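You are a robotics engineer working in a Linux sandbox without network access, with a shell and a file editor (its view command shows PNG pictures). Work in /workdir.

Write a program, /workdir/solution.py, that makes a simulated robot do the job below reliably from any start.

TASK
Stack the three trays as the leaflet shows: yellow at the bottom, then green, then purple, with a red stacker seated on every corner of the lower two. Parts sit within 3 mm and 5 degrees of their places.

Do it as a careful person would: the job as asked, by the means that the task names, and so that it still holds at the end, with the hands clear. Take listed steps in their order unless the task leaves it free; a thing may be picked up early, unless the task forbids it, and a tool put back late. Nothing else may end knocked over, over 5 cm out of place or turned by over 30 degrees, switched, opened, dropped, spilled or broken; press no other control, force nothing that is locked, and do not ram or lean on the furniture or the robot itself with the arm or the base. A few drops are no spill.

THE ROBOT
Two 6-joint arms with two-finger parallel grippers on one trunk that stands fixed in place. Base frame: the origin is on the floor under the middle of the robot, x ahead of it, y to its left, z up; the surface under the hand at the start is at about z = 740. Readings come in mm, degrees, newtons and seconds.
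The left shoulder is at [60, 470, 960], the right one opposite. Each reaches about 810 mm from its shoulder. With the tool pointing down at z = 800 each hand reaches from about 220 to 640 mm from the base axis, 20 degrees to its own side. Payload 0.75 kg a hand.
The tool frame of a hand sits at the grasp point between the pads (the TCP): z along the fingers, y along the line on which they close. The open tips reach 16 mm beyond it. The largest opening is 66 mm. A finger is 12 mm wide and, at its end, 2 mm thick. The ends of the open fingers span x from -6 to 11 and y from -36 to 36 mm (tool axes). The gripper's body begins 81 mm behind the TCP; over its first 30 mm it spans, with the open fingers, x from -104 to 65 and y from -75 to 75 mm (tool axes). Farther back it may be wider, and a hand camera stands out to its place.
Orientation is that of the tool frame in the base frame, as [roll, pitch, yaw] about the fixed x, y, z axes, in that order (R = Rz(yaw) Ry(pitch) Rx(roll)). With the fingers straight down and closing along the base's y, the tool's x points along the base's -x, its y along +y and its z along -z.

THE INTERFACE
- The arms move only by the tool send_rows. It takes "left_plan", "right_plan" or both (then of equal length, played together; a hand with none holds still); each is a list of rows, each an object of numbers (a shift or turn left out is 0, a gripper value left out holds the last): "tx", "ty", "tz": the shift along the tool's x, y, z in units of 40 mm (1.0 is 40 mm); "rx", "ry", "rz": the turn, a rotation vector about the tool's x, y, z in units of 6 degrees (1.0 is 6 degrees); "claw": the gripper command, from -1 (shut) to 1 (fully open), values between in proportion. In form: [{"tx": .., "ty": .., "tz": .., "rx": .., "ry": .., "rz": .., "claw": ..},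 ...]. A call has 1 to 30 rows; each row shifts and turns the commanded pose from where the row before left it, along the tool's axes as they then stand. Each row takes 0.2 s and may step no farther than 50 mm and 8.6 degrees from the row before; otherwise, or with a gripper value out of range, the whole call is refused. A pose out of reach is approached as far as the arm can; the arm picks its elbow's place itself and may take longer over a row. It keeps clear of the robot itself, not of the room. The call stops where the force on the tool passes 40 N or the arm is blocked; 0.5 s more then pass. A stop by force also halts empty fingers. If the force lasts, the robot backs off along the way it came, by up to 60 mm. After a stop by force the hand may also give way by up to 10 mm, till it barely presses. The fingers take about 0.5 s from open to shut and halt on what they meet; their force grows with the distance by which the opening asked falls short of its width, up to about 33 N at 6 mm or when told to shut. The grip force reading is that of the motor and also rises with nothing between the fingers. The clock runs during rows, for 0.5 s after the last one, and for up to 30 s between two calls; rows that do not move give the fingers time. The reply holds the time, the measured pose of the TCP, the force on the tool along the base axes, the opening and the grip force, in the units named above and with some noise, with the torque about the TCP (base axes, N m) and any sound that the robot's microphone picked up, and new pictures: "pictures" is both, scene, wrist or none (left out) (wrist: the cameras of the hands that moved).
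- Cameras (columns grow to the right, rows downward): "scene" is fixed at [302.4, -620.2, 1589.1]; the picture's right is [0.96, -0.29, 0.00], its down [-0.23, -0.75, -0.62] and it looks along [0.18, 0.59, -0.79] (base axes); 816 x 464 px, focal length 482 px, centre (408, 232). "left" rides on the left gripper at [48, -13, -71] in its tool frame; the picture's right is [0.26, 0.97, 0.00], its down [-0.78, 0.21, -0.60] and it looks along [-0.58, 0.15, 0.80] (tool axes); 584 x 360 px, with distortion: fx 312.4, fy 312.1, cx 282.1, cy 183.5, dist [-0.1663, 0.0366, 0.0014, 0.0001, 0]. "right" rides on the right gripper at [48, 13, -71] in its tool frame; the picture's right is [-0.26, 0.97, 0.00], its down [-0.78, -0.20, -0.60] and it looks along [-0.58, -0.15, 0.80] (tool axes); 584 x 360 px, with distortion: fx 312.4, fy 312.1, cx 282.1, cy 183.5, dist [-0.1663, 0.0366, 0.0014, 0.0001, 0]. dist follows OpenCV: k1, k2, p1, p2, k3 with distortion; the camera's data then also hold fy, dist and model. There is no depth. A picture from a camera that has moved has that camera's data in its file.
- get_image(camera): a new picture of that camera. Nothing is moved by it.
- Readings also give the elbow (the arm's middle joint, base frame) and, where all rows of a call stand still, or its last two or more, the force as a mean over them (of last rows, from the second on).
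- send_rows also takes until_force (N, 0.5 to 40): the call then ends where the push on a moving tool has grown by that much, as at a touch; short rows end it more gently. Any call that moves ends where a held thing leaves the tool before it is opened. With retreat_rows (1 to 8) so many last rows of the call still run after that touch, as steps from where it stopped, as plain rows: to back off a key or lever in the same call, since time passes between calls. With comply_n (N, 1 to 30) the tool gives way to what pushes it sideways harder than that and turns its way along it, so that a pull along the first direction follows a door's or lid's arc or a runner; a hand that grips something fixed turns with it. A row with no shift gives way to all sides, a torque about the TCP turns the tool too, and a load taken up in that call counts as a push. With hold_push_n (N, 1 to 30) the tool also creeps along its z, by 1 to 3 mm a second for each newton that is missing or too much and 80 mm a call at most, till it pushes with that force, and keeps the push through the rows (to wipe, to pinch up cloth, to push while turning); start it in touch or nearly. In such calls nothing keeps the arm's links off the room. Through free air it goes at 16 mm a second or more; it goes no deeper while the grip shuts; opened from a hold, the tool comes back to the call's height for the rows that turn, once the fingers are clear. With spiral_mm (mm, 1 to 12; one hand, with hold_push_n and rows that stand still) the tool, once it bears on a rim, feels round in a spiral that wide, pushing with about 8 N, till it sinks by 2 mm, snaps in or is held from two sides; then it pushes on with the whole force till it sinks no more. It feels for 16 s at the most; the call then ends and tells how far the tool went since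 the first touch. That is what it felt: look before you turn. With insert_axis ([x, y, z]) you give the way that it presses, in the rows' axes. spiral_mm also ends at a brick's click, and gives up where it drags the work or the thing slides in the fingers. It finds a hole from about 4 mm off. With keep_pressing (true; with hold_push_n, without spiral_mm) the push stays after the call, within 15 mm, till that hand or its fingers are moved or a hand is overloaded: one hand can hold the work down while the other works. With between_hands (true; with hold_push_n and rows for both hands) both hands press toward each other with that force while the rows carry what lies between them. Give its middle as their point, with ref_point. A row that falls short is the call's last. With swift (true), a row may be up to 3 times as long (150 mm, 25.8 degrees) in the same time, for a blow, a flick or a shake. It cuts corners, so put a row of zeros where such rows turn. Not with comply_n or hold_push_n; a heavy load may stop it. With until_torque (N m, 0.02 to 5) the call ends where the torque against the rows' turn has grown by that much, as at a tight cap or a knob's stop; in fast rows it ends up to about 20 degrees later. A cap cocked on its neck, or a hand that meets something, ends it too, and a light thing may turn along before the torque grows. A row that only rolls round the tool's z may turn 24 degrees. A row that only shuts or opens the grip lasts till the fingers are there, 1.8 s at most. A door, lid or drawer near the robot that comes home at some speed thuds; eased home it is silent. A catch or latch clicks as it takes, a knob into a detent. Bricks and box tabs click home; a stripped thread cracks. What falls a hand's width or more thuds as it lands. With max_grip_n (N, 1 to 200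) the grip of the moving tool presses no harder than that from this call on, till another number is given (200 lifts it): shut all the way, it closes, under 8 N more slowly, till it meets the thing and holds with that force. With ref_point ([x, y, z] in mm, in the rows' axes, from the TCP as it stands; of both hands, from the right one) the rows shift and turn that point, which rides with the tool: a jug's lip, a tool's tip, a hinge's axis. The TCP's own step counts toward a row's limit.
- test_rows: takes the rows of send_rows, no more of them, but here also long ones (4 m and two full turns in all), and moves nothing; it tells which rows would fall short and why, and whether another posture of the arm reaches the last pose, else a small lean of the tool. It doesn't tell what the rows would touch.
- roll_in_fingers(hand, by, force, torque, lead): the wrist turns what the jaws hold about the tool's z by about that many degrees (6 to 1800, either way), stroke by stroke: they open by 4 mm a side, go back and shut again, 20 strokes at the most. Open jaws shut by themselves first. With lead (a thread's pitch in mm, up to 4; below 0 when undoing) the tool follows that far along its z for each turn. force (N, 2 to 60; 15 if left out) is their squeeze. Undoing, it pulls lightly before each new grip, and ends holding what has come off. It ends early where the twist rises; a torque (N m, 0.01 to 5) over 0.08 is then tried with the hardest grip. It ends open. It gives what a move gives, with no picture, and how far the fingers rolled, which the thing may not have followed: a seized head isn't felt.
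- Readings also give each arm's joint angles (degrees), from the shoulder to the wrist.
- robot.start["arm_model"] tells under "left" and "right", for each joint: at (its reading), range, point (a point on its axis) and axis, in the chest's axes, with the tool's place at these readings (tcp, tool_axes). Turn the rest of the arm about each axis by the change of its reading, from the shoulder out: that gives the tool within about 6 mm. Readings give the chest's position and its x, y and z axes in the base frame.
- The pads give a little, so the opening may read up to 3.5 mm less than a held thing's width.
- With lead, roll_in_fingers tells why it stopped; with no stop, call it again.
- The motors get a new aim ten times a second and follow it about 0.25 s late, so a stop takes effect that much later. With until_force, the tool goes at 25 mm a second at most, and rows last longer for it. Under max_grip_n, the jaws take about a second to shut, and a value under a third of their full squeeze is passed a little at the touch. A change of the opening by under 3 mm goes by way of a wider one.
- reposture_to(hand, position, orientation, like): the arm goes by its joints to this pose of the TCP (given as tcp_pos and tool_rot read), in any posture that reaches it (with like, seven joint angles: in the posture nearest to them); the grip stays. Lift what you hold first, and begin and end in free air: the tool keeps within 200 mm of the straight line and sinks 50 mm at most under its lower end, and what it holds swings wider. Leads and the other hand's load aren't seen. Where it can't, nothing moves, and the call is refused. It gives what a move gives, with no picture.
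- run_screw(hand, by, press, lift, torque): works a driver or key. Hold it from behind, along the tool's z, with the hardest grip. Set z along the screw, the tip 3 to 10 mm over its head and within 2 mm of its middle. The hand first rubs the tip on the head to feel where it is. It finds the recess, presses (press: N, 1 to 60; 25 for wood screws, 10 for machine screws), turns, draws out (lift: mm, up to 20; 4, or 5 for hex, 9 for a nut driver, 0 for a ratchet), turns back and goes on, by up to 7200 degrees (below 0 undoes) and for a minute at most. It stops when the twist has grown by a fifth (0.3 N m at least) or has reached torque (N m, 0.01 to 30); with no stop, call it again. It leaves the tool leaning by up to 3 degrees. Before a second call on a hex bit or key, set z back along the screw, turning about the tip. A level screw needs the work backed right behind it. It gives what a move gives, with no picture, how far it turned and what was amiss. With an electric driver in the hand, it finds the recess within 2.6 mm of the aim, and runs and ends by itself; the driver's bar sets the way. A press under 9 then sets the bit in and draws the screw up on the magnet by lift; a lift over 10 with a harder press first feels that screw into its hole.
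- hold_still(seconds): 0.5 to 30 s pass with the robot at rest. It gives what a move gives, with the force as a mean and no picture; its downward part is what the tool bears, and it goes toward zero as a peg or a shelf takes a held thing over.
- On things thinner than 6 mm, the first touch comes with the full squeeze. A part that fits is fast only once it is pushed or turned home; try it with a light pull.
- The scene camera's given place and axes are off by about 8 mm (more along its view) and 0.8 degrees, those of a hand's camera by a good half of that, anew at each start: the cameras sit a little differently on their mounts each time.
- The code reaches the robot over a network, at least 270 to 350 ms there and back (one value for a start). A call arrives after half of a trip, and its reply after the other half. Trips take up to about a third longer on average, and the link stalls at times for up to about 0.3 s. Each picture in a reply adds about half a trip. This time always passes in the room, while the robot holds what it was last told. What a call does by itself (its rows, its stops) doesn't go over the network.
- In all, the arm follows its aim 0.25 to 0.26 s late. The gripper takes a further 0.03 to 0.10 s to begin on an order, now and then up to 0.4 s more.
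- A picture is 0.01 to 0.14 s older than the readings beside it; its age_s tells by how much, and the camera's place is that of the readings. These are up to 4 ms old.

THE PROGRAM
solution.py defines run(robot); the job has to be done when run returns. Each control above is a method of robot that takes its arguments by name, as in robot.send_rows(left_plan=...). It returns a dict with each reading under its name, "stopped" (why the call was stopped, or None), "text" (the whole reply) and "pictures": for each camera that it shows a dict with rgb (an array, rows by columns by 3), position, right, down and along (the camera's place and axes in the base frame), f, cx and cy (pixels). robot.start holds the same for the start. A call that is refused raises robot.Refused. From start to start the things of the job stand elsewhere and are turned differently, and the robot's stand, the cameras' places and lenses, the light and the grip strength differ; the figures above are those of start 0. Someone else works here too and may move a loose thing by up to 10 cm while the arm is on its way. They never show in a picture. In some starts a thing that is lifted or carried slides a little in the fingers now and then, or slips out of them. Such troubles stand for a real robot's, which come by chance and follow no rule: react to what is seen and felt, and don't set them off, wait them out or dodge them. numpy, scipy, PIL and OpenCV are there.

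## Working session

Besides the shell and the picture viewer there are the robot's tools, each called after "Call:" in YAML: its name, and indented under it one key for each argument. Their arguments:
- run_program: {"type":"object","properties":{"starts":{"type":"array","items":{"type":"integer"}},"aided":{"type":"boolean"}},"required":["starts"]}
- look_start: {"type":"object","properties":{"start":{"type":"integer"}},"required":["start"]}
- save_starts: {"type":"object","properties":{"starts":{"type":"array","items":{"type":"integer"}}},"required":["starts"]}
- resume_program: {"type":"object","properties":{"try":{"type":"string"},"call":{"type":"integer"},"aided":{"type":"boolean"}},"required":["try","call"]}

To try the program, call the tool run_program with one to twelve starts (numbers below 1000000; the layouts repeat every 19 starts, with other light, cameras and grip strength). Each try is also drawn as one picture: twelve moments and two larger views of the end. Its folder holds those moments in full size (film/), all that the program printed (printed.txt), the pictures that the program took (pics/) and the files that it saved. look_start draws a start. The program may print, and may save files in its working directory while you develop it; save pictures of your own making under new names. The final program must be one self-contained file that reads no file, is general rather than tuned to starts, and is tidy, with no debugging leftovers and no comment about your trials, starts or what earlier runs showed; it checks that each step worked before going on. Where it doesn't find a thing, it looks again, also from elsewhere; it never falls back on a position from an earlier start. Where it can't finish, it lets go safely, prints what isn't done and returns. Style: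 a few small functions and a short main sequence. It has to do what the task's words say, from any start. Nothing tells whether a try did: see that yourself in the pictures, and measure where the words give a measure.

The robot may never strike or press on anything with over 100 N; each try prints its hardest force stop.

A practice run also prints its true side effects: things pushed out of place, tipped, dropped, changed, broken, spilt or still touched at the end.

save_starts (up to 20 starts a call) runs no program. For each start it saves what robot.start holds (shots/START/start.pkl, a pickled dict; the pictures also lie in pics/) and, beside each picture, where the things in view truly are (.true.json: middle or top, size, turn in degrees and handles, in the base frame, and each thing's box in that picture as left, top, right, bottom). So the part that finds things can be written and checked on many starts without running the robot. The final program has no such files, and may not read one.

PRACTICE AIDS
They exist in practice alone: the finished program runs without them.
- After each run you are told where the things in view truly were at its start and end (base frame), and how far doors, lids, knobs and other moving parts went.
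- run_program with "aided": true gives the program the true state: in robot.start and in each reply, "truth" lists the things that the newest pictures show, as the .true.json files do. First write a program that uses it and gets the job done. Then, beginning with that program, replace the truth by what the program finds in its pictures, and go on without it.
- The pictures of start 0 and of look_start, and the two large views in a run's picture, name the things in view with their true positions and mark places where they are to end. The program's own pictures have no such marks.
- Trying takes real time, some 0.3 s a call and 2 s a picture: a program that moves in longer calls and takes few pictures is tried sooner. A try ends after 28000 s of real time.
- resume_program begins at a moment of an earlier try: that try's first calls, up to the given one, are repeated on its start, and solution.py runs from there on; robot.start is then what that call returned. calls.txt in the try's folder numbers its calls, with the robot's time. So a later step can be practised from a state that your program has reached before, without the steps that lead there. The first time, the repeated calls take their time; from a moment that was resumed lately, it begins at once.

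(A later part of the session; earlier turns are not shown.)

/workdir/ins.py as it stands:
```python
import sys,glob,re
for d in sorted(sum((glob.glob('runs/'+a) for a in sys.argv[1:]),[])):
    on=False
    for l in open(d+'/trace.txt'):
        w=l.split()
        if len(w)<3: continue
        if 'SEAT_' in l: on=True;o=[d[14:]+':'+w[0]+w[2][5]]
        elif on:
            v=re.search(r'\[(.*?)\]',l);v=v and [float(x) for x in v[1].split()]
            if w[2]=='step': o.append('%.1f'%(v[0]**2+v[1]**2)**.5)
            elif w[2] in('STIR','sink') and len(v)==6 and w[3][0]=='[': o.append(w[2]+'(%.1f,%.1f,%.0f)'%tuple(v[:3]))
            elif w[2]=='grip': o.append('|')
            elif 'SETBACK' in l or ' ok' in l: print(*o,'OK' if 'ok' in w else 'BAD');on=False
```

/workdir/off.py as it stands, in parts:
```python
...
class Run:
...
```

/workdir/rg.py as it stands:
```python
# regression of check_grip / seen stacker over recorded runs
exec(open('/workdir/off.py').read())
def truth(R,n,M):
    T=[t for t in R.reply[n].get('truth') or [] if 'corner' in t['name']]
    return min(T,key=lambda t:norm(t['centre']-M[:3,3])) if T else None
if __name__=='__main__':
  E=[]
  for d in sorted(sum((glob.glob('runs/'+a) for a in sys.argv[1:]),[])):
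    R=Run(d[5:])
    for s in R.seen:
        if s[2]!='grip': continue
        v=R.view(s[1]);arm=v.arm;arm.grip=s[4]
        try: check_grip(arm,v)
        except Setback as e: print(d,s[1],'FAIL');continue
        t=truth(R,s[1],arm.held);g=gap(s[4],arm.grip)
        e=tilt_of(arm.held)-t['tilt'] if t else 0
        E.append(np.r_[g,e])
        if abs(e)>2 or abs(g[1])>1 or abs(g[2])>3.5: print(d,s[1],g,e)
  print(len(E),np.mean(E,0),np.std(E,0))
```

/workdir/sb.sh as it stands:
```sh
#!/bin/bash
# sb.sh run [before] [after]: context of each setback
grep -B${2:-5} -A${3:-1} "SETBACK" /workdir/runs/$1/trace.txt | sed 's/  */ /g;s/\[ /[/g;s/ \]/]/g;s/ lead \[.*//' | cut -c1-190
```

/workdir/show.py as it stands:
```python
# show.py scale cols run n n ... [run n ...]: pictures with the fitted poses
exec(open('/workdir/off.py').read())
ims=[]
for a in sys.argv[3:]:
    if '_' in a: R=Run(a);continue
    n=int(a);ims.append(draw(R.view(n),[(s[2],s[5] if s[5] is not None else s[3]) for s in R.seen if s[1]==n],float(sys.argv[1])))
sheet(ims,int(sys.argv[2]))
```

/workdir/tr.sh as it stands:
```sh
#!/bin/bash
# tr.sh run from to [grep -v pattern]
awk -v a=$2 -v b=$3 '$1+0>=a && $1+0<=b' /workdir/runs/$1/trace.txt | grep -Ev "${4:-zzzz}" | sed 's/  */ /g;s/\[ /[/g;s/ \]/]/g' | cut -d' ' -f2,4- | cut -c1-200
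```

Call:
run_program:
  starts: [1,8,2,5,14,16]
  aided: true

```text
start 1: the program ran to its end; ended at 1127 s after 660 calls; force stops 0; side effects: none; picture: runs/020_start1/film.png
truly, at the start (base frame, mm): egg tray middle [481.0, -74.0, 755.0], turned -180.0 degrees; pea soup tray middle [523.0, 316.0, 765.0], turned -93.0 degrees; berry puree tray middle [347.0, 325.0, 765.0], turned -93.0 degrees; corner stacker middle [336.0, -215.0, 776.0], turned -95.0 degrees; corner stacker middle [347.0, -310.0, 776.0], turned -169.0 degrees; corner stacker middle [281.0, -375.0, 776.0], turned -152.0 degrees; corner stacker middle [425.0, -264.0, 776.0], turned 73.0 degrees; corner stacker middle [432.0, -362.0, 776.0], turned 62.0 degrees; corner stacker middle [583.0, -190.0, 761.0], turned 127.0 degrees; corner stacker middle [499.0, -344.0, 776.0], turned 52.0 degrees; corner stacker middle [498.0, -443.0, 761.0], turned -45.0 degrees; green mat middle [479.0, -15.0, 742.0], turned -90.0 degrees; stacker board middle [402.0, -294.0, 747.0], turned -95.0 degrees; tray board middle [435.0, 321.0, 747.0], turned -93.0 degrees; stacking leaflet middle [769.0, 19.0, 873.0], turned -99.0 degrees
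truly, at the end (base frame, mm): egg tray middle [469.0, 3.0, 755.0], turned -90.0 degrees; pea soup tray middle [468.0, 3.0, 799.0], turned -90.0 degrees; berry puree tray middle [469.0, 4.0, 843.0], turned 90.0 degrees; corner stacker middle [407.0, -105.0, 777.0], turned 1.0 degrees; corner stacker middle [405.0, 110.0, 777.0], turned -90.0 degrees; corner stacker middle [404.0, 111.0, 821.0], turned -89.0 degrees; corner stacker middle [407.0, -105.0, 821.0], turned 1.0 degrees; tray board middle [435.0, 321.0, 747.0], turned -93.0 degrees; stacker board middle [401.0, -294.0, 747.0], turned -95.0 degrees; green mat middle [479.0, -14.0, 742.0], turned -90.0 degrees
the yellow tray is not held fast
the stacker does not sit on its corner
the yellow tray is not where it should be
the stacker does not sit on its corner
t 1126.7 calls 660

start 8: the program ran to its end; ended at 1005 s after 556 calls; force stops 0; side effects: none; picture: runs/020_start8/film.png
truly, at the start (base frame, mm): egg tray middle [461.0, 36.0, 755.0], turned -88.0 degrees; pea soup tray middle [566.0, 397.0, 765.0], turned 150.0 degrees; berry puree tray middle [338.0, 334.0, 765.0], turned -90.0 degrees; corner stacker middle [383.0, -207.0, 776.0], turned -159.0 degrees; corner stacker middle [408.0, -290.0, 776.0], turned 125.0 degrees; corner stacker middle [386.0, -436.0, 761.0], turned 78.0 degrees; corner stacker middle [455.0, -188.0, 776.0], turned -3.0 degrees; corner stacker middle [436.0, -347.0, 776.0], turned 90.0 degrees; corner stacker middle [539.0, -122.0, 760.0], turned -26.0 degrees; corner stacker middle [583.0, -237.0, 761.0], turned 166.0 degrees; corner stacker middle [536.0, -305.0, 776.0], turned 117.0 degrees; stacker board middle [436.0, -275.0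, 747.0], turned -90.0 degrees; green mat middle [461.0, 36.0, 742.0], turned -88.0 degrees; tray board middle [426.0, 334.0, 747.0], turned -90.0 degrees
truly, at the end (base frame, mm): egg tray middle [458.0, 38.0, 755.0], turned -88.0 degrees; pea soup tray middle [457.0, 39.0, 799.0], turned 92.0 degrees; berry puree tray middle [457.0, 40.0, 843.0], turned -88.0 degrees; corner stacker middle [399.0, -72.0, 777.0], turned 2.0 degrees; corner stacker middle [391.0, 143.0, 777.0], turned -88.0 degrees; corner stacker middle [398.0, -70.0, 821.0], turned 2.0 degrees; corner stacker middle [524.0, -67.0, 777.0], turned 92.0 degrees; corner stacker middle [515.0, 149.0, 821.0], turned -178.0 degrees; corner stacker middle [516.0, 148.0, 777.0], turned -178.0 degrees; corner stacker middle [390.0, 144.0, 821.0], turned -88.0 degrees; corner stacker middle [523.0, -66.0, 821.0], turned 92.0 degrees; tray board middle [426.0, 334.0, 747.0], turned -90.0 degrees; stacker board middle [436.0, -275.0, 747.0], turned -90.0 degrees; green mat middle [460.0, 36.0, 742.0], turned -88.0 degrees
the stacker does not sit on its corner
the stacker is not where it should be
the green tray is not where it should be
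the stacker does not sit on its corner
t 1004.4 calls 556

start 2: the program ran to its end; ended at 1029 s after 562 calls; force stops 0; side effects: none; picture: runs/020_start2/film.png
truly, at the start (base frame, mm): egg tray middle [497.0, -47.0, 755.0], turned 106.0 degrees; pea soup tray middle [553.0, 239.0, 765.0], turned -85.0 degrees; berry puree tray middle [364.0, 331.0, 765.0], turned -93.0 degrees; corner stacker middle [424.0, -220.0, 776.0], turned -143.0 degrees; corner stacker middle [414.0, -325.0, 776.0], turned 0.0 degrees; corner stacker middle [312.0, -361.0, 761.0], turned -106.0 degrees; corner stacker middle [478.0, -292.0, 776.0], turned -47.0 degrees; corner stacker middle [449.0, -480.0, 761.0], turned 126.0 degrees; corner stacker middle [645.0, -250.0, 757.0], turned 106.0 degrees; corner stacker middle [585.0, -320.0, 776.0], turned 160.0 degrees; corner stacker middle [515.0, -366.0, 776.0], turned -141.0 degrees; green mat middle [536.0, -35.0, 742.0], turned -90.0 degrees; stacker board middle [486.0, -325.0, 747.0], turned -90.0 degrees; tray board middle [478.0, 261.0, 747.0], turned -95.0 degrees
truly, at the end (base frame, mm): egg tray middle [495.0, -17.0, 755.0], turned 91.0 degrees; pea soup tray middle [495.0, -17.0, 799.0], turned -89.0 degrees; berry puree tray middle [364.0, 331.0, 765.0], turned -93.0 degrees; corner stacker middle [434.0, -125.0, 777.0], turned 1.0 degrees; corner stacker middle [431.0, 90.0, 777.0], turned -89.0 degrees; corner stacker middle [436.0, -126.0, 821.0], turned 1.0 degrees; corner stacker middle [559.0, -124.0, 777.0], turned 91.0 degrees; corner stacker middle [555.0, 92.0, 821.0], turned -179.0 degrees; corner stacker middle [431.0, 89.0, 821.0], turned -90.0 degrees; corner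 stacker middle [556.0, 92.0, 777.0], turned -179.0 degrees; corner stacker middle [560.0, -123.0, 821.0], turned 91.0 degrees; stacker board middle [486.0, -325.0, 747.0], turned -90.0 degrees; tray board middle [478.0, 261.0, 747.0], turned -95.0 degrees; green mat middle [536.0, -35.0, 742.0], turned -90.0 degrees
the left arm stopped: stopped in row 7 (left hand): the held thing left the tool; the commanded pose is now the measured one
the stacker does not sit on its corner
the green tray is not where it should be
the right arm stopped: out of reach
the right arm stopped: out of reach
t 1028.7 calls 562

start 5: the program ran to its end; ended at 724 s after 412 calls; force stops 0; side effects: none; picture: runs/020_start5/film.png
truly, at the start (base frame, mm): egg tray middle [470.0, 39.0, 755.0], turned -85.0 degrees; pea soup tray middle [518.0, 387.0, 765.0], turned -83.0 degrees; berry puree tray middle [343.0, 367.0, 765.0], turned -83.0 degrees; corner stacker middle [345.0, -107.0, 757.0], turned -10.0 degrees; corner stacker middle [348.0, -267.0, 776.0], turned 2.0 degrees; corner stacker middle [325.0, -354.0, 776.0], turned 77.0 degrees; corner stacker middle [417.0, -248.0, 776.0], turned -79.0 degrees; corner stacker middle [423.0, -337.0, 776.0], turned 92.0 degrees; corner stacker middle [562.0, -197.0, 761.0], turned -58.0 degrees; corner stacker middle [522.0, -300.0, 776.0], turned -80.0 degrees; corner stacker middle [525.0, -364.0, 776.0], turned -144.0 degrees; stacker board middle [420.0, -265.0, 747.0], turned -88.0 degrees; green mat middle [470.0, 39.0, 742.0], turned -85.0 degrees
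truly, at the end (base frame, mm): egg tray middle [457.0, 13.0, 755.0], turned -86.0 degrees; pea soup tray middle [457.0, 12.0, 799.0], turned -86.0 degrees; berry puree tray middle [343.0, 367.0, 765.0], turned -83.0 degrees; corner stacker middle [321.0, -50.0, 757.0], turned 33.0 degrees; corner stacker middle [388.0, 115.0, 777.0], turned -86.0 degrees; corner stacker middle [403.0, -99.0, 777.0], turned 4.0 degrees; corner stacker middle [512.0, 124.0, 777.0], turned -176.0 degrees; corner stacker middle [562.0, -197.0, 761.0], turned -58.0 degrees; corner stacker middle [526.0, -91.0, 821.0], turned 94.0 degrees; corner stacker middle [526.0, -366.0, 776.0], turned -144.0 degrees; tray board middle [430.0, 377.0, 747.0], turned -83.0 degrees; stacker board middle [421.0, -268.0, 747.0], turned -87.0 degrees; green mat middle [470.0, 39.0, 742.0], turned -85.0 degrees; stacking leaflet middle [754.0, 103.0, 873.0], turned -82.0 degrees
the fingers did not get the stacker
the right arm stopped: stopped in row 4 (right hand): the arm was blocked (forearm on something outside); the commanded pose is now the measured one
the fingers did not get the stacker
the stacker does not sit on its corner
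the right arm stopped: stopped in row 4 (right hand): the arm was blocked; the commanded pose is now the measured one
t 723.7 calls 412

start 14: the program ran to its end; ended at 1056 s after 579 calls; force stops 0; side effects: none; picture: runs/020_start14/film.png
truly, at the start (base frame, mm): egg tray middle [559.0, -19.0, 755.0], turned -92.0 degrees; pea soup tray middle [563.0, 278.0, 765.0], turned -96.0 degrees; berry puree tray middle [388.0, 297.0, 765.0], turned -96.0 degrees; corner stacker middle [369.0, -151.0, 757.0], turned -54.0 degrees; corner stacker middle [376.0, -305.0, 776.0], turned 23.0 degrees; corner stacker middle [432.0, -408.0, 776.0], turned -54.0 degrees; corner stacker middle [491.0, -234.0, 776.0], turned 180.0 degrees; corner stacker middle [482.0, -462.0, 757.0], turned 114.0 degrees; corner stacker middle [655.0, -191.0, 757.0], turned 117.0 degrees; corner stacker middle [650.0, -258.0, 757.0], turned -60.0 degrees; corner stacker middle [646.0, -373.0, 761.0], turned -34.0 degrees; stacker board middle [491.0, -306.0, 747.0], turned -90.0 degrees; green mat middle [559.0, -19.0, 742.0], turned -92.0 degrees; tray board middle [475.0, 287.0, 747.0], turned -96.0 degrees
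truly, at the end (base frame, mm): egg tray middle [511.0, -10.0, 755.0], turned -94.0 degrees; pea soup tray middle [510.0, -11.0, 799.0], turned -94.0 degrees; berry puree tray middle [511.0, -11.0, 843.0], turned -94.0 degrees; corner stacker middle [566.0, -122.0, 821.0], turned 86.0 degrees; corner stacker middle [442.0, -114.0, 777.0], turned -4.0 degrees; corner stacker middle [580.0, 93.0, 777.0], turned 176.0 degrees; corner stacker middle [580.0, 92.0, 821.0], turned 176.0 degrees; corner stacker middle [455.0, 100.0, 821.0], turned -94.0 degrees; corner stacker middle [441.0, -114.0, 821.0], turned -4.0 degrees; corner stacker middle [455.0, 101.0, 777.0], turned -94.0 degrees; tray board middle [475.0, 287.0, 747.0], turned -96.0 degrees; stacker board middle [491.0, -306.0, 747.0], turned -90.0 degrees; green mat middle [559.0, -19.0, 742.0], turned -92.0 degrees
not all four stackers sit on their corners
the stacker does not sit on its corner
not all four stackers sit on their corners
t 1056.1 calls 579

start 16: the program ran to its end; ended at 925 s after 500 calls; force stops 1, the hardest at 42 N; side effects: none; picture: runs/020_start16/film.png
truly, at the start (base frame, mm): egg tray middle [550.0, 15.0, 755.0], turned -89.0 degrees; pea soup tray middle [612.0, 303.0, 765.0], turned -92.0 degrees; berry puree tray middle [436.0, 307.0, 765.0], turned -92.0 degrees; corner stacker middle [397.0, -109.0, 761.0], turned 51.0 degrees; corner stacker middle [478.0, -243.0, 776.0], turned 159.0 degrees; corner stacker middle [384.0, -356.0, 757.0], turned -74.0 degrees; corner stacker middle [578.0, -195.0, 776.0], turned -9.0 degrees; corner stacker middle [550.0, -340.0, 776.0], turned -49.0 degrees; corner stacker middle [678.0, -146.0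, 757.0], turned -51.0 degrees; corner stacker middle [663.0, -272.0, 776.0], turned 22.0 degrees; corner stacker middle [624.0, -372.0, 776.0], turned -98.0 degrees; green mat middle [550.0, 15.0, 742.0], turned -89.0 degrees; stacker board middle [563.0, -290.0, 747.0], turned -98.0 degrees; tray board middle [524.0, 305.0, 747.0], turned -92.0 degrees
truly, at the end (base frame, mm): egg tray middle [501.0, 6.0, 755.0], turned -91.0 degrees; pea soup tray middle [500.0, 6.0, 799.0], turned -91.0 degrees; berry puree tray middle [500.0, 7.0, 843.0], turned -91.0 degrees; corner stacker middle [560.0, -103.0, 777.0], turned 88.0 degrees; corner stacker middle [435.0, -100.0, 777.0], turned -1.0 degrees; corner stacker middle [435.0, -100.0, 821.0], turned -1.0 degrees; corner stacker middle [559.0, -103.0, 821.0], turned 89.0 degrees; corner stacker middle [565.0, 111.0, 777.0], turned 179.0 degrees; corner stacker middle [440.0, 115.0, 821.0], turned -91.0 degrees; corner stacker middle [564.0, 112.0, 821.0], turned 179.0 degrees; corner stacker middle [441.0, 114.0, 777.0], turned -91.0 degrees; tray board middle [524.0, 305.0, 747.0], turned -92.0 degrees; stacker board middle [563.0, -290.0, 747.0], turned -98.0 degrees; green mat middle [550.0, 15.0, 742.0], turned -89.0 degrees
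the stacker is held too awkwardly
the stacker is held too awkwardly
t 924.8 calls 500
```

```bash
cd /workdir; cp -r src src_020; python3 ins.py '020*' | grep -E "STIR|BAD|T " ; python3 ins.py '020*' | wc -l
```

```text
1:235S | | 0.9 0.5 sink(1.4,4.1,10) STIR(1.2,0.9,8) STIR(1.1,-4.0,3) BAD
1:352S | BAD
1:459T 3.5 0.9 sink(-0.9,-0.0,2) OK
1:481S | | 1.1 0.9 0.1 sink(2.6,2.5,10) STIR(-1.2,-0.6,1) OK
1:524S | | 0.5 sink(-0.9,-1.6,2) BAD
1:642T 1.6 1.4 1.5 0.3 sink(-0.5,1.0,2) OK
14:208T BAD
14:269T 2.9 1.6 0.8 sink(-1.3,1.6,0) OK
14:290S | | 0.5 sink(2.3,0.6,10) STIR(0.3,-0.4,3) BAD
14:563T 1.3 1.1 1.1 sink(-0.6,0.4,2) OK
16:207T 1.3 sink(-1.1,2.1,1) OK
16:226S | | 2.2 0.6 sink(2.0,2.7,12) STIR(-1.9,-0.2,4) OK
16:265S BAD
16:356S | | 1.4 0.7 sink(1.7,-2.9,10) STIR(1.3,-2.3,10) STIR(-0.7,1.7,2) OK
16:484T 1.7 2.1 0.8 sink(-0.4,1.2,1) OK
2:123S | | 2.0 0.9 0.9 1.9 1.9 1.0 1.0 sink(3.5,-1.6,11) STIR(-1.7,0.1,2) OK
2:170S | | 1.9 1.2 0.9 sink(2.1,3.0,10) STIR(1.7,2.0,10) STIR(-1.2,-3.4,0) OK
2:197T BAD
2:249S | | 2.3 1.2 0.8 0.6 0.4 sink(-0.7,1.5,8) STIR(-0.8,1.3,8) STIR(-0.3,0.2,4) BAD
2:316T 2.5 3.0 0.6 sink(-1.2,0.5,1) OK
2:340S | BAD
2:396S | | 0.6 sink(2.5,2.5,10) STIR(1.1,2.1,10) STIR(-3.1,-1.2,1) BAD
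2:537S | | 1.3 2.1 1.7 1.0 1.4 1.9 1.4 sink(1.4,2.3,11) STIR(1.3,2.0,10) STIR(-1.1,-1.8,1) BAD
5:317S | | 1.0 1.1 0.7 0.5 sink(1.1,2.1,11) STIR(1.7,2.7,11) STIR(-0.0,-3.8,3) OK
5:345T 3.4 1.7 0.9 sink(-1.2,1.1,-0) OK
5:368S | | 0.8 1.0 0.8 0.8 sink(-0.4,0.2,4) BAD
8:109S | | 0.1 sink(3.9,-2.2,11) STIR(-1.8,0.1,3) OK
8:194T 2.5 1.1 sink(-1.4,0.6,2) OK
8:217S | | 1.7 0.9 1.0 1.2 1.1 1.0 0.9 sink(-0.1,0.2,3) BAD
8:338S | BAD
8:400S | | 2.3 1.1 0.7 sink(3.0,3.6,10) STIR(-1.5,-0.2,0) OK
8:422S | | 0.6 sink(-0.3,-0.9,3) BAD
8:540T 1.2 1.2 0.7 sink(-0.7,-0.2,1) OK
69
```

```bash
cd /workdir && ./sb.sh 020_start5 5 0 | cut -c1-170; echo; ./sb.sh 020_start2 3 0 | tail -10| cut -c1-250; grep -h "sits False" runs/020*/trace.txt | sed 's/  */ /g'
```

```text
 89 177.0 line [0.4 0.7 0.7 0.1 -0.5 -0.3]
 90 178.7 line [-0.3 -1.2 -1.8 -0.4 0. -0.1]
 91 180.3 fingers 0 0.0
 92 181.6 fingers 50 50.1
 93 183.6 line [0.7 -1.7 -2.6 -0.7 0.2 0.3]
 93 183.6 SETBACK the fingers did not get the stacker
--
 110 210.2 travel right [20 -11 117 12 83 0] [1. 0.2 2.2 0.5 -0.5 -0.]
 112 213.4 travel right [9 12 91 18 86 8] [0.4 2.2 -0.3 0. 0.2 -0.]
 114 216.7 travel right [1 31 64 31 85 39] [0.2 0.6 -0.3 0.1 0.1 0.]
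 116 219.8 travel right [-18 30 69 36 85 39] [2.1 11.3 1.3 0.4 -0.5 1.6]
 118 222.7 STOPPED stopped in row 4 (right hand): the arm was blocked (forearm on something outside); the commanded pose is now the measured one
 119 223.7 SETBACK the right arm stopped: stopped in row 4 (right hand): the arm was blocked (forearm on something outside); the commanded pose is now the measured one
--
 168 311.6 line [0.1 -0.5 -0.5 -0.1 -0.2 -0.1]
 169 313.2 line [0.3 -0.3 -0.3 -0.1 -0.3 -0.2]
 170 314.7 fingers 0 0.0
 171 316.1 fingers 50 50.1
 172 318.2 line [0.2 -0.5 -0.5 -0.2 0.1 0.]
 172 318.2 SETBACK the fingers did not get the stacker
--
 379 676.1 sink [-0.4 0.2 3.9 0.1 0.9 0.1]
 380 677.3 fingers 50 50.1
 381 679.4 line [0.9 1.3 -1.6 0. -0.1 -0.1]
 382 680.4 seen green tray [466. 9.2 807.9] y93.7 t0.3 [0.1 -0.1 0.1 -0.1 0. -0.2] sides 2 sup 1.00 | err [8.9 -2.9 -1.1] y-86.0 t0
 382 680.4 sits False [0.7 1.2 0.5 0.5 -0.1 0.] sup 0.43 sc -9
 382 680.4 SETBACK the stacker does not sit on its corner
--
 399 706.3 travel right [20 -11 117 12 83 0] [1.1 1.5 2.1 0.3 -0.5 -0.]
 401 709.3 travel right [9 12 91 18 86 8] [-0.3 -0.6 0.8 -0.2 0.2 -0.1]
 403 712.6 travel right [1 31 64 31 85 39] [-0.5 -0.6 -0.3 -0. 0.2 -0.1]
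 405 715.7 travel right [-18 30 69 36 85 39] [1.2 10.8 1.1 0.1 -0.9 2.1]
 407 718.5 STOPPED stopped in row 4 (right hand): the arm was blocked; the commanded pose is now the measured one
 408 719.5 SETBACK the right arm stopped: stopped in row 4 (right hand): the arm was blocked; the commanded pose is now the measured one

--
 405 749.6 STIR [1.1 2.1 9.6 0.5 0.7 -0.1] 1.5
 406 752.8 STIR [-3.1 -1.2 0.9 -0.2 2.1 0.3] 3
 407 755.0 TEXT right hand out of reach, approached as far as the arm can: row 1 (row 1: the arm can't take that pose from this posture; short by 0.0 mm and 3.0 degrees)
 408 756.1 SETBACK the right arm stopped: out of reach
--
 552 1011.2 STIR [1.3 2. 10.4 0.2 1.1 -0.4] 1.5
 553 1014.4 STIR [-1.1 -1.8 1.3 -0.8 2. -0.2] 3
 554 1016.5 TEXT right hand out of reach, approached as far as the arm can: row 1 (row 1: the arm can't take that pose from this posture; short by 0.0 mm and 3.0 degrees)
 555 1017.7 SETBACK the right arm stopped: out of reach
 249 438.1 sits False [-0.4 0.3 0.7 0.1 -0.6 5.3] sup 0.23 sc -50
 293 508.3 sits False [ 1.2 -4.2 0.4 0.3 -0.1 -3.2] sup 0.23 sc -196
 297 517.1 sits False [-0.8 -0.6 -0.1 -0. -0.2 -2. ] sup 0.52 sc -11
 301 525.1 sits False [-1.9 0.1 -0.2 0.3 -0.3 -0.1] sup 0.50 sc -52
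 403 685.6 sits False [ 0.3 -0.1 -0.4 0. -0.3 -2.5] sup 0.44 sc -48
 535 910.4 sits False [ 0.2 -1.1 0.5 -0.1 -0. -0.7] sup 0.53 sc -10
 210 395.4 sits False [-0.5 0.2 0. -0. -0. -0.1] sup 0.49 sc -9
 302 558.6 sits False [-1.2 0.3 0.1 0.6 0. 0. ] sup 0.49 sc 9
 488 895.9 sits False [-0.5 -0.7 0. -0. -0.1 -0.8] sup 0.55 sc 11
 526 954.8 sits False [-0.7 -0.1 0. -0.4 -0.7 0. ] sup 0.51 sc -27
 427 799.0 sits False [-2.7 -2. 0.5 0.4 -0.3 -0.6] sup 0.31 sc -147
 242 451.8 sits False [-0.3 0.7 1.9 0. -0.1 -0.7] sup 0.53 sc -27
 266 499.2 sits False [ 0.9 0.5 1.4 0.4 -0.3 0.4] sup 0.51 sc 29
 382 680.4 sits False [ 0.7 1.2 0.5 0.5 -0.1 0. ] sup 0.43 sc -9
 234 433.3 sits False [-1.4 0.2 0.1 0.3 0.2 -0.3] sup 0.53 sc -1
 390 710.8 sits False [-1.8 -1. -0.6 0.4 -0. -0.3] sup 0.52 sc 1
 433 791.3 sits False [ 0.5 -0.8 0.6 -0.2 0.5 -1.9] sup 0.51 sc -12
```

```bash
cd /workdir && ./tr.sh 020_start5 84 88 | cut -c1-170; ./tr.sh 020_start2 397 398;  ./tr.sh 020_start2 403 404; grep -h "^ *[0-9]* *[0-9.]* *seen.*None" runs/020*/trace.txt; ./sb.sh 020_start1 6 0 | head -7; python3 show.py 0.8 3 020_start5 88 117 382 020_start1 354 020_start2 342 020_start8 340 234 020_start14 210 020_start1 535
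```

```text
84 travel left [-56 41 47 25 78 125] [1.4 0.5 -0.6 -0. 0.1 -0.]
85 seen yellow tray [471.8 12.6 764.5] y93.8 t0.7 [-3.2 1.6 -0.5 0.2 -0.7 -0.2] sides 4 sup 1.00 | err [11.9 -3.3 -0.5] y-86.0 t0
85 PICK right stacker [353.6 -107.7 758.4] y97.9 t87.0 tool [346. -99.3 770.] y131.8 t126.8 to [541.4 -90.7 777.4] y93.8 t0.7 True
86 travel left [-25 5 100 0 75 90] [1.4 0.2 2.7 -0.2 -0.7 -0.3]
87 travel right [75 57 62 -43 95 132] [0.4 0.4 0.8 -0.2 0.2 -0.2]
88 seen stacker [352.3 -105.6 757.5] y102.2 t88.1 [-1.3 2.1 -0.9 -1.1 -0.1 2.] sup 0.69 sc 15 | err [7.3 1.4 0.5] y-10.0 t90
397 travel right [25 48 56 22 68 108] [-0.3 0.3 -1.9 -0.2 -0.1 0.2]
398 grip [556.5 -154.8 851.6] y90.3 t1.1 [-0. 0. 0. -0. 0.1 0.1] ['0.92/79', '0.91/81', '0.91/81'] | err [-3.5 -3.8 0.6] y90.0 t1
398 seen green tray [495. -19.5 809.] y90.7 t1.1 [2.3 -0.6 -0. 0. -0. 0.2] sides 2 sup 0.86 | err [-0.2 -3.6 0.] y-89.0 t0
404 sink [2.5 2.5 9.6 0.4 0. -0.] lead [0.1 1.3 0.1 -0.4 0.2 0.1]
 354  610.9    seen yellow tray None  sides 1 sup 0.93 
 342  634.5    seen green tray None  sides 1 sup 0.93 
 276  507.4    seen stacker None  sup 0.06 sc -223 
 340  623.3    seen green tray None  sides 1 sup 0.55 
 69 129.3 step [-2.6 -1.2 -5. -0.7 0.6 0.1]
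 70 130.3 step [-1. 1.6 2.4 0.2 -0. 0.]
 71 131.9 line [-0.4 -0.5 -0.9 -0.1 0.3 -0.1]
 73 134.7 sink 1.8
 74 135.9 fingers 0 2.8
 75 137.5 line [-0.6 -1.6 -4.8 -0.6 0.1 0.]
 75 137.5 SETBACK the yellow tray is not held fast
```

View /workdir/runs/020_start5/film.png

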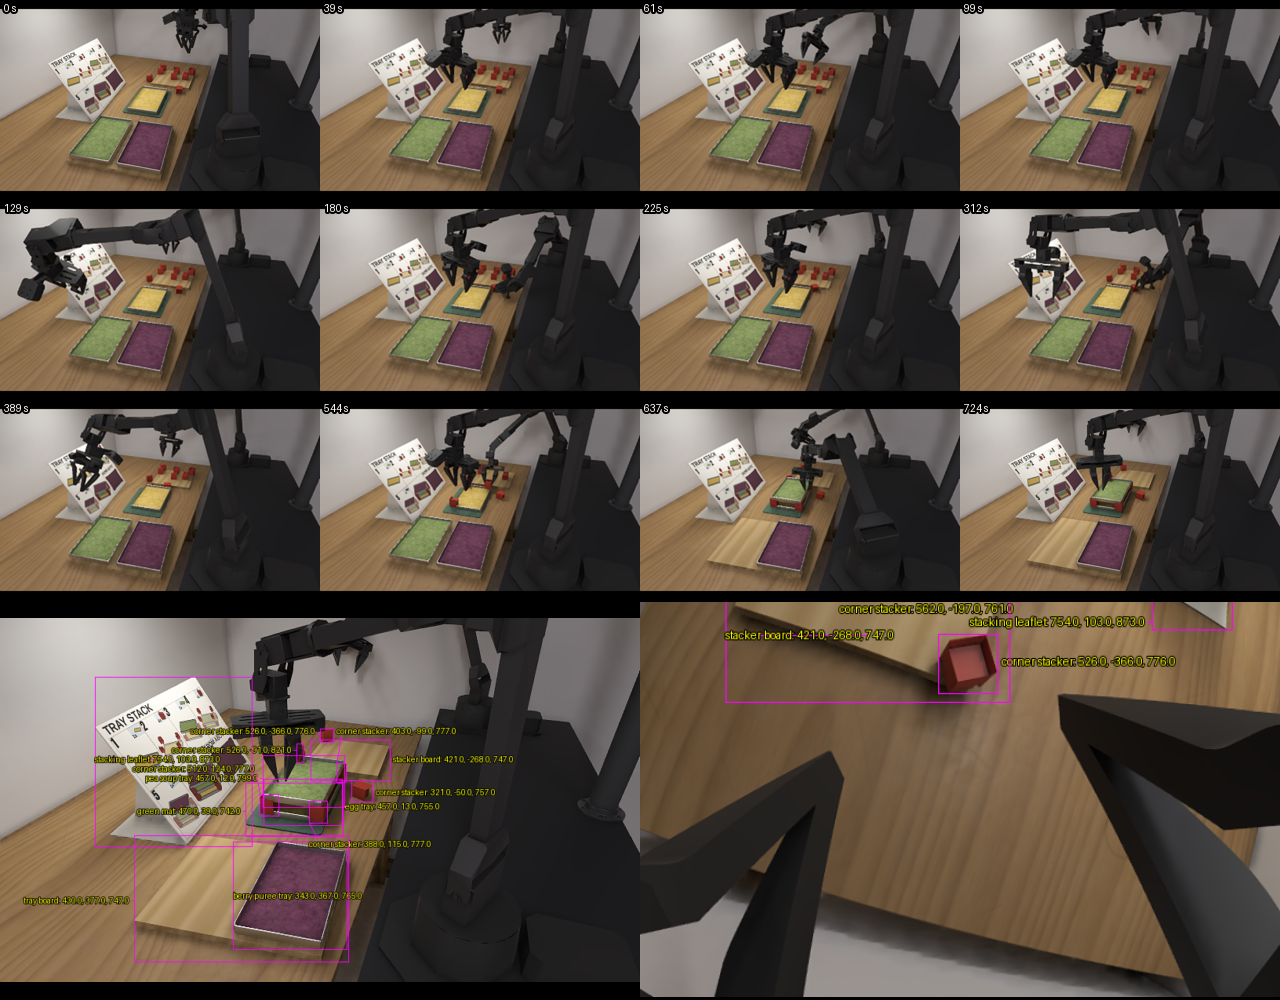

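View /workdir/v/a.png

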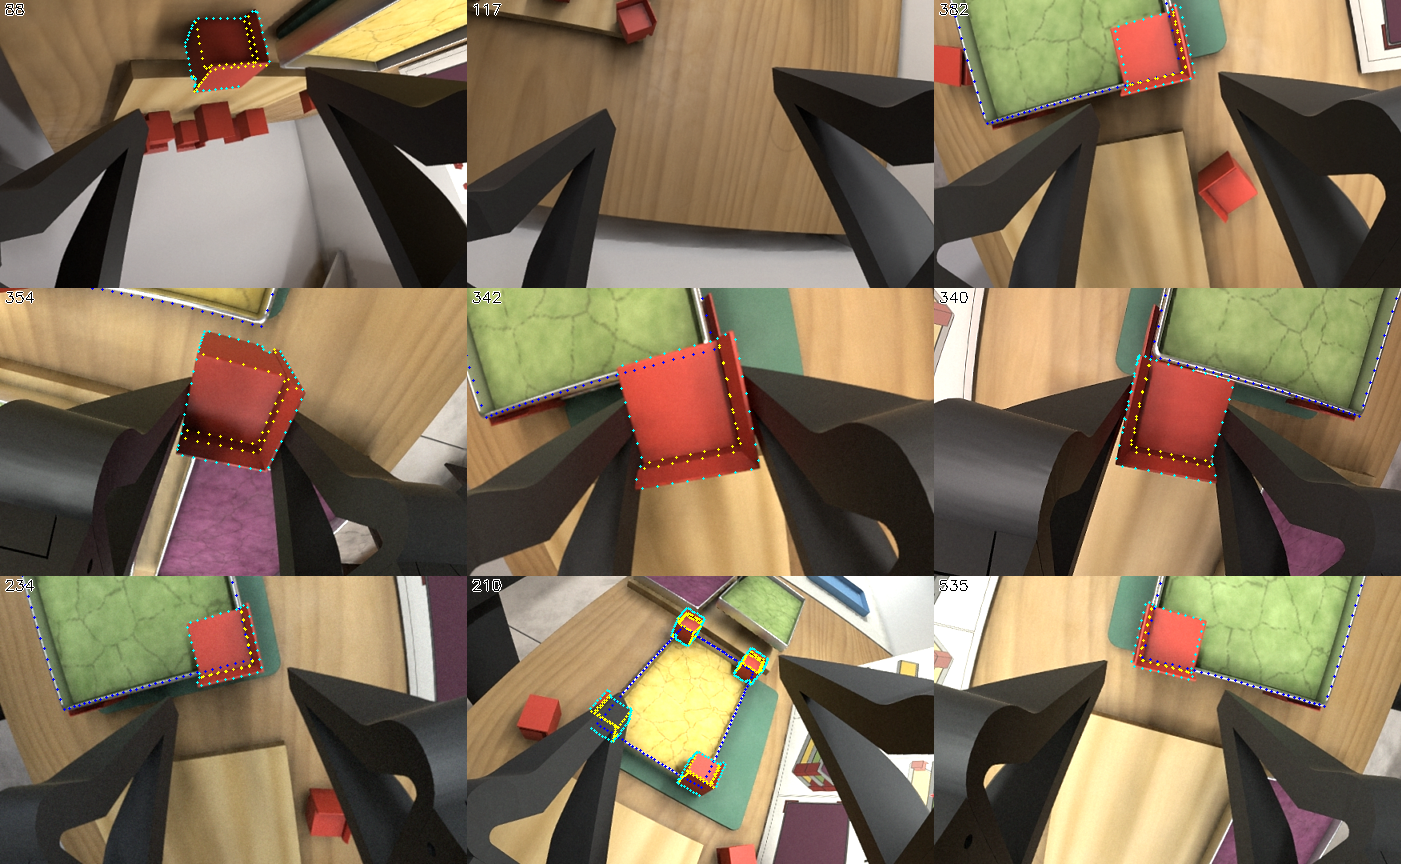

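```bash
cd /workdir && cat > t10.py <<'E'
exec(open('/workdir/off.py').read())
import re
for d in sorted(glob.glob('runs/'+sys.argv[1])):
    R=Run(d[5:]);prev=None
    for l in open(d+'/trace.txt'):
        w=l.split()
        if len(w)<4: continue
        if w[2]=='PICK': side=w[3];nm=w[4]
        if w[2]=='sink' and w[3][0]=='[' and nm=='stacker':
            v=np.array([float(x) for x in re.search(r'\[(.*?)\]',l)[1].split()]);n=int(w[0])
            P=lambda k:np.array(R.reply[k][side+'_tcp_pos']);Q=lambda k:np.delete(R.reply[k][side+'_joint angles'],2)
            if v[2]>6 or sys.argv[2:]: print(d[14:],n,side[0],*['%.1f,%.1f,%.1f'%tuple(v[:3]+P(k)-P(n)) for k in range(prev,n+1)],np.round(Q(prev+1)-Q(prev),1),np.round(Q(n)-Q(prev+1),1),round(R.reply[n][side+'_contact_force'][2]))
        if w[0].isdigit(): prev=int(w[0])
E
python3 t10.py '020*'; python3 t10.py '020_start14' all
```

```text
1 244 r 0.8,1.9,14.4 0.8,2.5,10.8 1.0,3.3,10.6 1.4,4.1,10.3 [ 0.2  0.5 -0.5 -0.4 -0.1  0.7] [-0.1  0.4 -0.5  0.5  0.  -0.3] 16
1 491 r 1.4,1.1,17.1 2.1,1.7,10.3 2.3,2.0,10.0 2.6,2.5,9.7 [ 0.   0.7  0.   0.1 -0.6 -0.3] [-0.1  0.2  0.   0.5 -0.2 -0.1] 14
14 298 r 1.2,0.3,16.9 1.3,0.5,11.1 2.1,0.6,11.0 2.3,0.6,10.5 [ 0.   0.8 -0.4  0.3  0.1  0. ] [-0.1  0.3 -0.2  0.3  0.  -0.1] 14
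16 236 r 1.1,1.3,17.4 1.9,1.9,11.7 2.2,2.4,11.4 2.0,2.7,11.7 [-0.1  0.4  0.3  0.3 -0.9 -0.1] [ 0.   0.1  0.   0.3 -0.1 -0.2] 9
16 365 l 1.6,-1.5,17.6 1.4,-1.6,10.6 1.4,-2.4,10.4 1.7,-2.9,10.2 [ 0.   0.7 -0.1  0.4 -0.3 -0.3] [ 0.   0.3 -0.3  0.6  0.  -0.2] 12
2 137 l 3.3,-1.0,17.1 2.1,-0.6,11.3 2.8,-0.9,11.1 3.5,-1.6,11.0 [-0.2  0.8 -0.2  0.7  0.2  0.1] [-0.1  0.3 -0.4  0.6  0.1  0. ] 17
2 180 r 1.8,2.3,17.8 1.5,2.3,10.4 1.9,2.7,10.3 2.1,3.0,10.0 [-0.1  0.7  0.   0.6 -0.5 -0.3] [-0.1  0.5 -0.7  0.4  0.3 -0.4] 14
2 261 r 2.7,2.3,19.0 2.3,1.4,14.0 1.0,1.7,12.3 -0.7,1.5,8.1 [ 0.1  0.6 -0.1 -0.1 -0.2  0. ] [ 0.1  0.8 -0.2  0.1  0.4  0.3] 18
2 404 r 0.9,0.9,16.2 1.5,1.7,10.0 2.1,2.0,9.8 2.5,2.5,9.6 [ 0.   0.7 -0.2  0.1 -0.4 -0.1] [ 0.   0.4 -0.6  0.4  0.2 -0.1] 14
2 551 r -0.5,1.8,17.0 0.9,1.3,11.3 1.2,1.9,10.7 1.4,2.3,10.7 [ 0.   0.5  0.   0.  -0.6  0. ] [-0.1  0.3 -0.1  0.7 -0.2 -0.2] 13
5 328 r 0.8,1.6,14.3 0.7,1.5,11.6 1.0,1.9,11.5 1.1,2.1,11.3 [-0.1  0.3  0.   0.4 -0.1 -0.5] [ 0.   0.1 -0.2  0.3 -0.1  0.1] 16
8 117 l 2.7,-0.8,17.2 2.3,-1.4,11.7 3.1,-1.9,11.2 3.9,-2.2,11.1 [ 0.   0.9 -0.3  0.5  0.   0. ] [-0.1  0.3 -0.3  0.8  0.2 -0.3] 20
8 410 r 1.6,1.7,16.9 2.1,2.3,10.3 2.5,2.7,10.1 3.0,3.6,9.8 [ 0.   0.7  0.   0.1 -0.6 -0.1] [-0.1  0.5 -0.8  0.6  0.3 -0.3] 11
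14 99 r 1.4,0.9,16.9 0.6,-0.2,10.7 0.4,0.0,10.2 -0.4,-0.5,2.5 [ 0.   0.6  0.  -0.1 -0.2  0.5] [ 0.   1.  -0.3  0.  -0.1 -0.1] 8
14 135 l 1.6,-1.2,16.5 1.6,-1.2,11.4 -0.7,-0.2,3.0 -0.4,-0.4,2.8 [ 0.   0.3  0.3 -0.1 -0.8  0.3] [ 0.1  0.9 -0.2 -0.1  0.2 -0.1] 12
14 159 r 2.0,1.8,17.2 -0.7,0.2,4.2 -0.5,-0.0,1.9 -0.4,0.1,1.8 [ 0.   1.6 -0.1  0.2 -0.3 -0.2] [ 0.   0.3  0.   0.2 -0.2 -0.3] 9
14 194 l 1.5,-1.3,16.1 -0.2,-0.6,3.5 -0.3,-0.4,1.8 -0.3,-0.4,1.7 [-0.1  1.6 -0.4  0.4 -0.1 -0.3] [ 0.   0.3 -0.1  0.1  0.  -0.1] 7
14 298 r 1.2,0.3,16.9 1.3,0.5,11.1 2.1,0.6,11.0 2.3,0.6,10.5 [ 0.   0.8 -0.4  0.3  0.1  0. ] [-0.1  0.3 -0.2  0.3  0.  -0.1] 14
14 376 l 1.5,-1.0,16.8 0.8,-0.2,3.3 0.9,-0.5,2.7 1.6,-0.9,2.2 [-0.1  1.2 -0.1  0.4 -0.4 -0.1] [ 0.1  0.5 -0.7 -0.3  0.4  0.2] 10
14 428 r 2.2,0.3,16.3 0.0,-1.0,3.5 0.2,-1.0,1.5 [ 0.   1.5 -0.1 -0.1 -0.1  0.2] [ 0.   0.3 -0.1  0.1  0.   0. ] 7
14 482 l 0.9,-0.4,16.1 -0.2,-0.4,2.3 0.0,-0.4,1.9 0.1,-0.4,1.8 [-0.1  1.6  0.   0.6 -0.5 -0.4] [ 0.   0.1 -0.2  0.   0.1 -0.1] 7
14 549 r 1.5,1.5,17.1 0.3,0.1,3.9 0.5,-0.6,1.7 0.6,-0.6,1.6 [-0.1  1.4  0.   0.1 -0.3 -0.1] [-0.1  0.3  0.   0.   0.  -0.1] 7
```

```bash
cd /workdir && ./tr.sh 020_start2 179 186 "seen|sits"; ./tr.sh 020_start16 365 370 "seen|sits"; sed -n '405,409p' runs/020_start2/calls.txt | cut -c1-260; python3 - <<'E'
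exec(open('/workdir/off.py').read())
R=Run('020_start2')
for n in range(402,411):
    r=R.reply[n];print(n,r['clock'],np.delete(r['right_joint angles'],2),r['right_tcp_pos'],r['right_tool_rot'],r['right_contact_force'],r['right_gripper_width'])
R=Run('020_start1')
for n in range(71,77):
    r=R.reply[n];print(n,r['clock'],r['right_tcp_pos'],r['right_tool_rot'],r['right_contact_force'],r['right_gripper_width'])
E
./sb.sh 020_start16 9 0 | grep -E "PICK|grip|seen"; ./tr.sh 020_start5 160 168 "found|travel" | grep -E "PICK|seen"
```

```text
180 sink [2.1 3. 10. 0.6 -0.4 0.1] lead [0.1 1.2 0.2 -0.5 0.1 0.6]
181 STIR [1.7 2. 9.5 0.4 0.3 -0.1] 1.5
182 STIR [-1.2 -3.4 0.5 -0.9 1.8 -0.5] 3
183 fingers 50 50.0
184 line [0.1 0.7 -0.1 0.3 -0. 0.1] lead [-0.1 -2.9 -0.1 0.1 0.4 -0.1]
185 seat_stacker ok
186 travel right [21 11 111 77 32 117] [2. 0.6 4.4 -0.1 -0.9 0.1]
365 sink [1.7 -2.9 10.2 -0.4 -0.1 0.4] lead [-0.1 1.2 -0.6 0.8 0.2 -0.5]
366 STIR [1.3 -2.3 10.1 -0.5 0.5 0.4] 1.5
367 STIR [-0.7 1.7 1.6 0.6 1.4 -0.] 3
368 fingers 50 50.2
369 line [-1.3 -0.9 1. -0.4 -0.1 -0.1] lead [0.1 -2.7 -0.4 0.3 0.5 -0.5]
370 seat_stacker ok
370 PICK right stacker [676.2 -148.2 761.2] y-13.6 t90.3 tool [670.5 -159.9 770.8] y65.5 t135.3 to [369. -60. 757.] y-40.0 t90.0 False
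405 749.6 s send_rows
406 752.8 s send_rows
407 755.0 s send_rows
408 756.1 s reposture_to
409 757.3 s send_rows
402 743.4 [ 27.1  54.1  48.6  24.3  67.6 110. ] [566.3, -125.0, 840.5] [-179.3, -25.0, 89.5] [-15.6, -8.1, 5.6] 33.1
403 744.9 [ 27.1  54.3  48.4  24.7  67.5 110. ] [566.9, -124.7, 840.3] [-179.2, -25.3, 89.3] [-14.7, -8.3, 10.7] 33.1
404 746.5 [ 27.1  54.5  48.   24.7  67.8 109.9] [567.3, -124.2, 840.1] [-179.2, -25.4, 89.5] [-15.4, -8.9, 13.5] 33.1
405 749.6 [ 26.9  54.7  47.8  25.1  68.5 109.8] [566.0, -124.6, 840.1] [-178.5, -25.5, 89.2] [6.7, 3.1, 14.9] 33.1
406 752.8 [ 26.8  55.3  48.   25.   69.2 109.7] [562.0, -127.7, 831.3] [-177.0, -24.8, 89.0] [13.3, 6.1, 14.0] 33.1
407 755.0 [ 26.8  55.3  48.   25.1  69.2 109.7] [562.0, -127.4, 832.1] [-177.0, -24.9, 88.9] [4.1, 1.2, 0.1] 50.0
408 756.1 [ 26.8  55.7  48.1  25.   69.2 109.7] [561.0, -127.9, 827.3] [-176.6, -24.6, 88.8] [0.5, -0.1, 3.6] 50.0
409 757.3 [ 26.8  55.7  48.1  25.   69.2 109.7] [560.9, -128.0, 826.7] [-176.5, -24.6, 88.8] [-0.3, 0.1, 2.3] 50.0
410 758.5 [ 26.8  55.8  48.1  25.   69.2 109.7] [560.7, -128.1, 826.3] [-176.5, -24.6, 88.7] [-1.2, -0.6, 2.5] 50.0
71 131.9 [486.1, -145.8, 772.5] [176.2, -8.5, 178.7] [1.1, -0.3, 5.5] 12.0
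72 133.3 [486.1, -145.7, 772.2] [176.1, -8.3, 178.8] [-8.4, -6.3, 9.2] 12.0
73 134.7 [486.2, -145.6, 772.2] [176.1, -8.3, 179.0] [3.6, 2.0, 12.1] 12.0
74 135.9 [486.0, -144.8, 772.7] [176.0, -8.3, 178.7] [5.8, 3.6, 12.4] 2.8
75 137.5 [485.0, -146.1, 813.5] [176.5, -8.5, 178.9] [-1.4, -1.8, -9.7] 4.4
76 138.6 [485.5, -145.9, 814.7] [176.5, -8.4, 179.0] [-1.6, -1.6, -9.2] 4.8
 260 495.8 seen stacker [366.4 58.2 764.1] y20.4 t0.3 [-1.1 -1.8 0.6 0.1 -0.1 0.2] sup 0.89 sc 60 | err [-2.6 -1.8 3.1] y21.0 t0
 265 504.0 grip [366.7 58. 808.] y20.4 t0.7 [-1.1 -0. -0.5 0.1 0.3 -0.2] ['0.85/61', '0.84/63', '0.84/63'] | err [-2.3 -1. 2.] y20.0 t0
 373 702.7 seen stacker [676.7 -149.6 761.1] y-37.1 t90.4 [0.4 -1.4 -0.1 -0.2 0.3 0.8] sup 0.86 sc 41 | err [-1.3 -3.6 4.1] y-51.0 t90
 379 711.7 grip [672.4 -147.2 801.1] y-90.1 t91.1 [1. -2.1 1.6 -0.3 -0.3 0.] ['0.75/33', '0.75/46', '0.74/45'] | err [-1.6 -3.2 3.1] y-157.0 t90
 387 730.8 grip None [0. 0. 0. 0. -0. -0.] ['0.08/-162', '0.03/-82', '0.40/-48'] 
165 PICK right stacker [384. -122.2 757.7] y-31.5 t92.3 tool [374.7 -118.5 770.4] y156.1 t132.7 to [335. -49. 761.5] y140.0 t0.0 False
167 seen stacker [382.2 -121.5 757.8] y-38.6 t91.8 [-1.8 0.7 0. 0.1 0.7 0.1] sup 0.77 sc 49 | err [8.2 -0.5 0.8] y1.0 t90
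```

```bash
cd /workdir; ./tr.sh 020_start16 258 266 "line|step|travel" | cut -c1-170;  ./tr.sh 020_start16 374 392 "line|step|travel"| cut -c1-170; grep -h "PICK.*stacker" runs/020*/trace.txt | sed 's/  */ /g;s/\[ /[/g;s/ \]/]/g' | awk '{t=substr($10,2)+0; if (t>10) print $1,$4,$6,$7,$9,$10,"tool",$15,$16,"to",$21,$22,$23}'; grep -h "fingers 0" runs/020*/trace.txt | awk '{printf "%s ", $5}'; python3 show.py 0.7 3 020_start5 167 020_start16 373 379
```

```text
260 seen stacker [366.4 58.2 764.1] y20.4 t0.3 [-1.1 -1.8 0.6 0.1 -0.1 0.2] sup 0.89 sc 60 | err [-2.6 -1.8 3.1] y21.0 t0
263 fingers 0 33.3
265 grip [366.7 58. 808.] y20.4 t0.7 [-1.1 -0. -0.5 0.1 0.3 -0.2] ['0.85/61', '0.84/63', '0.84/63'] | err [-2.3 -1. 2.] y20.0 t0
265 SEAT_STACKER
265 SETBACK the stacker is held too awkwardly
265 RECOVER
377 fingers 0 44.5
379 grip [672.4 -147.2 801.1] y-90.1 t91.1 [1. -2.1 1.6 -0.3 -0.3 0.] ['0.75/33', '0.75/46', '0.74/45'] | err [-1.6 -3.2 3.1] y-157.0 t90
379 SET_DOWN
379 SETBACK the stacker is held too awkwardly
379 RECOVER
384 SET_DOWN
387 SETBACK the stacker does not show in the fingers
387 grip None [0. 0. 0. 0. -0. -0.] ['0.08/-162', '0.03/-82', '0.40/-48'] 
388 STOPPED stopped in row 4 (right hand): the force on the tool passed its limit at 42 N (the readings are from after the stop); the commanded pose is now the measured o
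389 SETBACK the right arm stopped: stopped in row 4 (right hand): the force on the tool passed its limit at 42 N (the readings are from after the stop); the commanded pos
390 TEXT heard: thud
390 fingers 50 50.4
391 recover ok
391 SURVEY
344 left [410.1 100.5 y-90.7 t22.1 tool y-90.8 t179.4 to y-89.6 t0.5 True
282 right [374.3 -146.4 y110.4 t89.4 tool y110.6 t135.6 to y87.6 t0.0 True
344 right [491.7 -456.5 y66.6 t88.6 tool y83.3 t136.4 to y-160.0 t0.0 False
379 right [656.7 -251.1 y-59.2 t90.7 tool y-149.4 t158.2 to y-20.0 t90.0 False
394 left [379.1 60.2 y-20.0 t90.3 tool y69.9 t169.1 to y100.0 t90.0 False
411 right [376.9 62. y99.7 t89.5 tool y-170.8 t135.5 to y-3.2 t0.5 True
431 right [659.8 -183.3 y118.6 t89.4 tool y-136.5 t145.7 to y180.0 t90.0 False
445 left [380. 60.4 y-179.9 t90.1 tool y-89.9 t146.2 to y40.0 t0.0 False
333 right [381.4 -356.7 y-73.8 t91.1 tool y-163.8 t178.5 to y-80.0 t90.0 False
348 left [368.3 -2.2 y-79.8 t89.8 tool y-169.4 t135.2 to y-0.0 t0.2 True
370 right [676.2 -148.2 y-13.6 t90.3 tool y65.5 t135.3 to y-40.0 t90.0 False
427 right [427.7 -106.5 y-3.9 t20.5 tool y178.6 t166.3 to y-1.6 t0.4 True
514 right [641.1 -254.3 y-159.3 t88.7 tool y-156.3 t167.4 to y0.0 t90.0 False
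530 right [358.2 -15.7 y33.0 t89.5 tool y-149.3 t124.2 to y-89.6 t0.5 True
85 right [353.6 -107.7 y97.9 t87.0 tool y131.8 t126.8 to y93.8 t0.7 True
165 right [384. -122.2 y-31.5 t92.3 tool y156.1 t132.7 to y140.0 t0.0 False
218 right [432.1 -132.1 y-58.1 t90.2 tool y-73.9 t179.2 to y160.0 t90.0 False
64 right [544.4 -115.3 y-26.1 t82.5 tool y-116.2 t161.2 to y-60.0 t90.0 False
101 left [323.4 12.2 y-60.0 t90.4 tool y29.4 t134.6 to y-177.3 t0.2 True
2.8 2.8 33.2 33.2 33.2 33.2 33.2 33.6 33.6 33.2 33.6 33.2 2.8 33.2 33.2 33.2 33.2 33.2 33.2 2.8 2.7 33.4 33.1 33.1 33.4 33.1 33.1 2.7 2.7 33.4 33.4 33.1 33.4 33.1 33.4 33.8 33.1 33.1 33.1 2.7 2.6 33.3 33.3 33.3 33.3 33.3 33.4 2.6 33.3 33.3 33.3 33.3 33.3 33.3 44.5 34.1 33.3 2.6 2.5 33.1 33.1 33.1 33.1 33.1 2.5 33.1 2.5 33.1 33.1 33.1 33.1 33.1 33.1 33.5 2.5 0.0 0.0 40.2 33.1 33.4 33.1 33.1 33.1 2.5 33.1 33.2 33.2 33.2 33.2 33.2 33.2 2.7 33.2 33.2 33.2 33.5 33.2 33.5 33.2 33.2 2.7 
```

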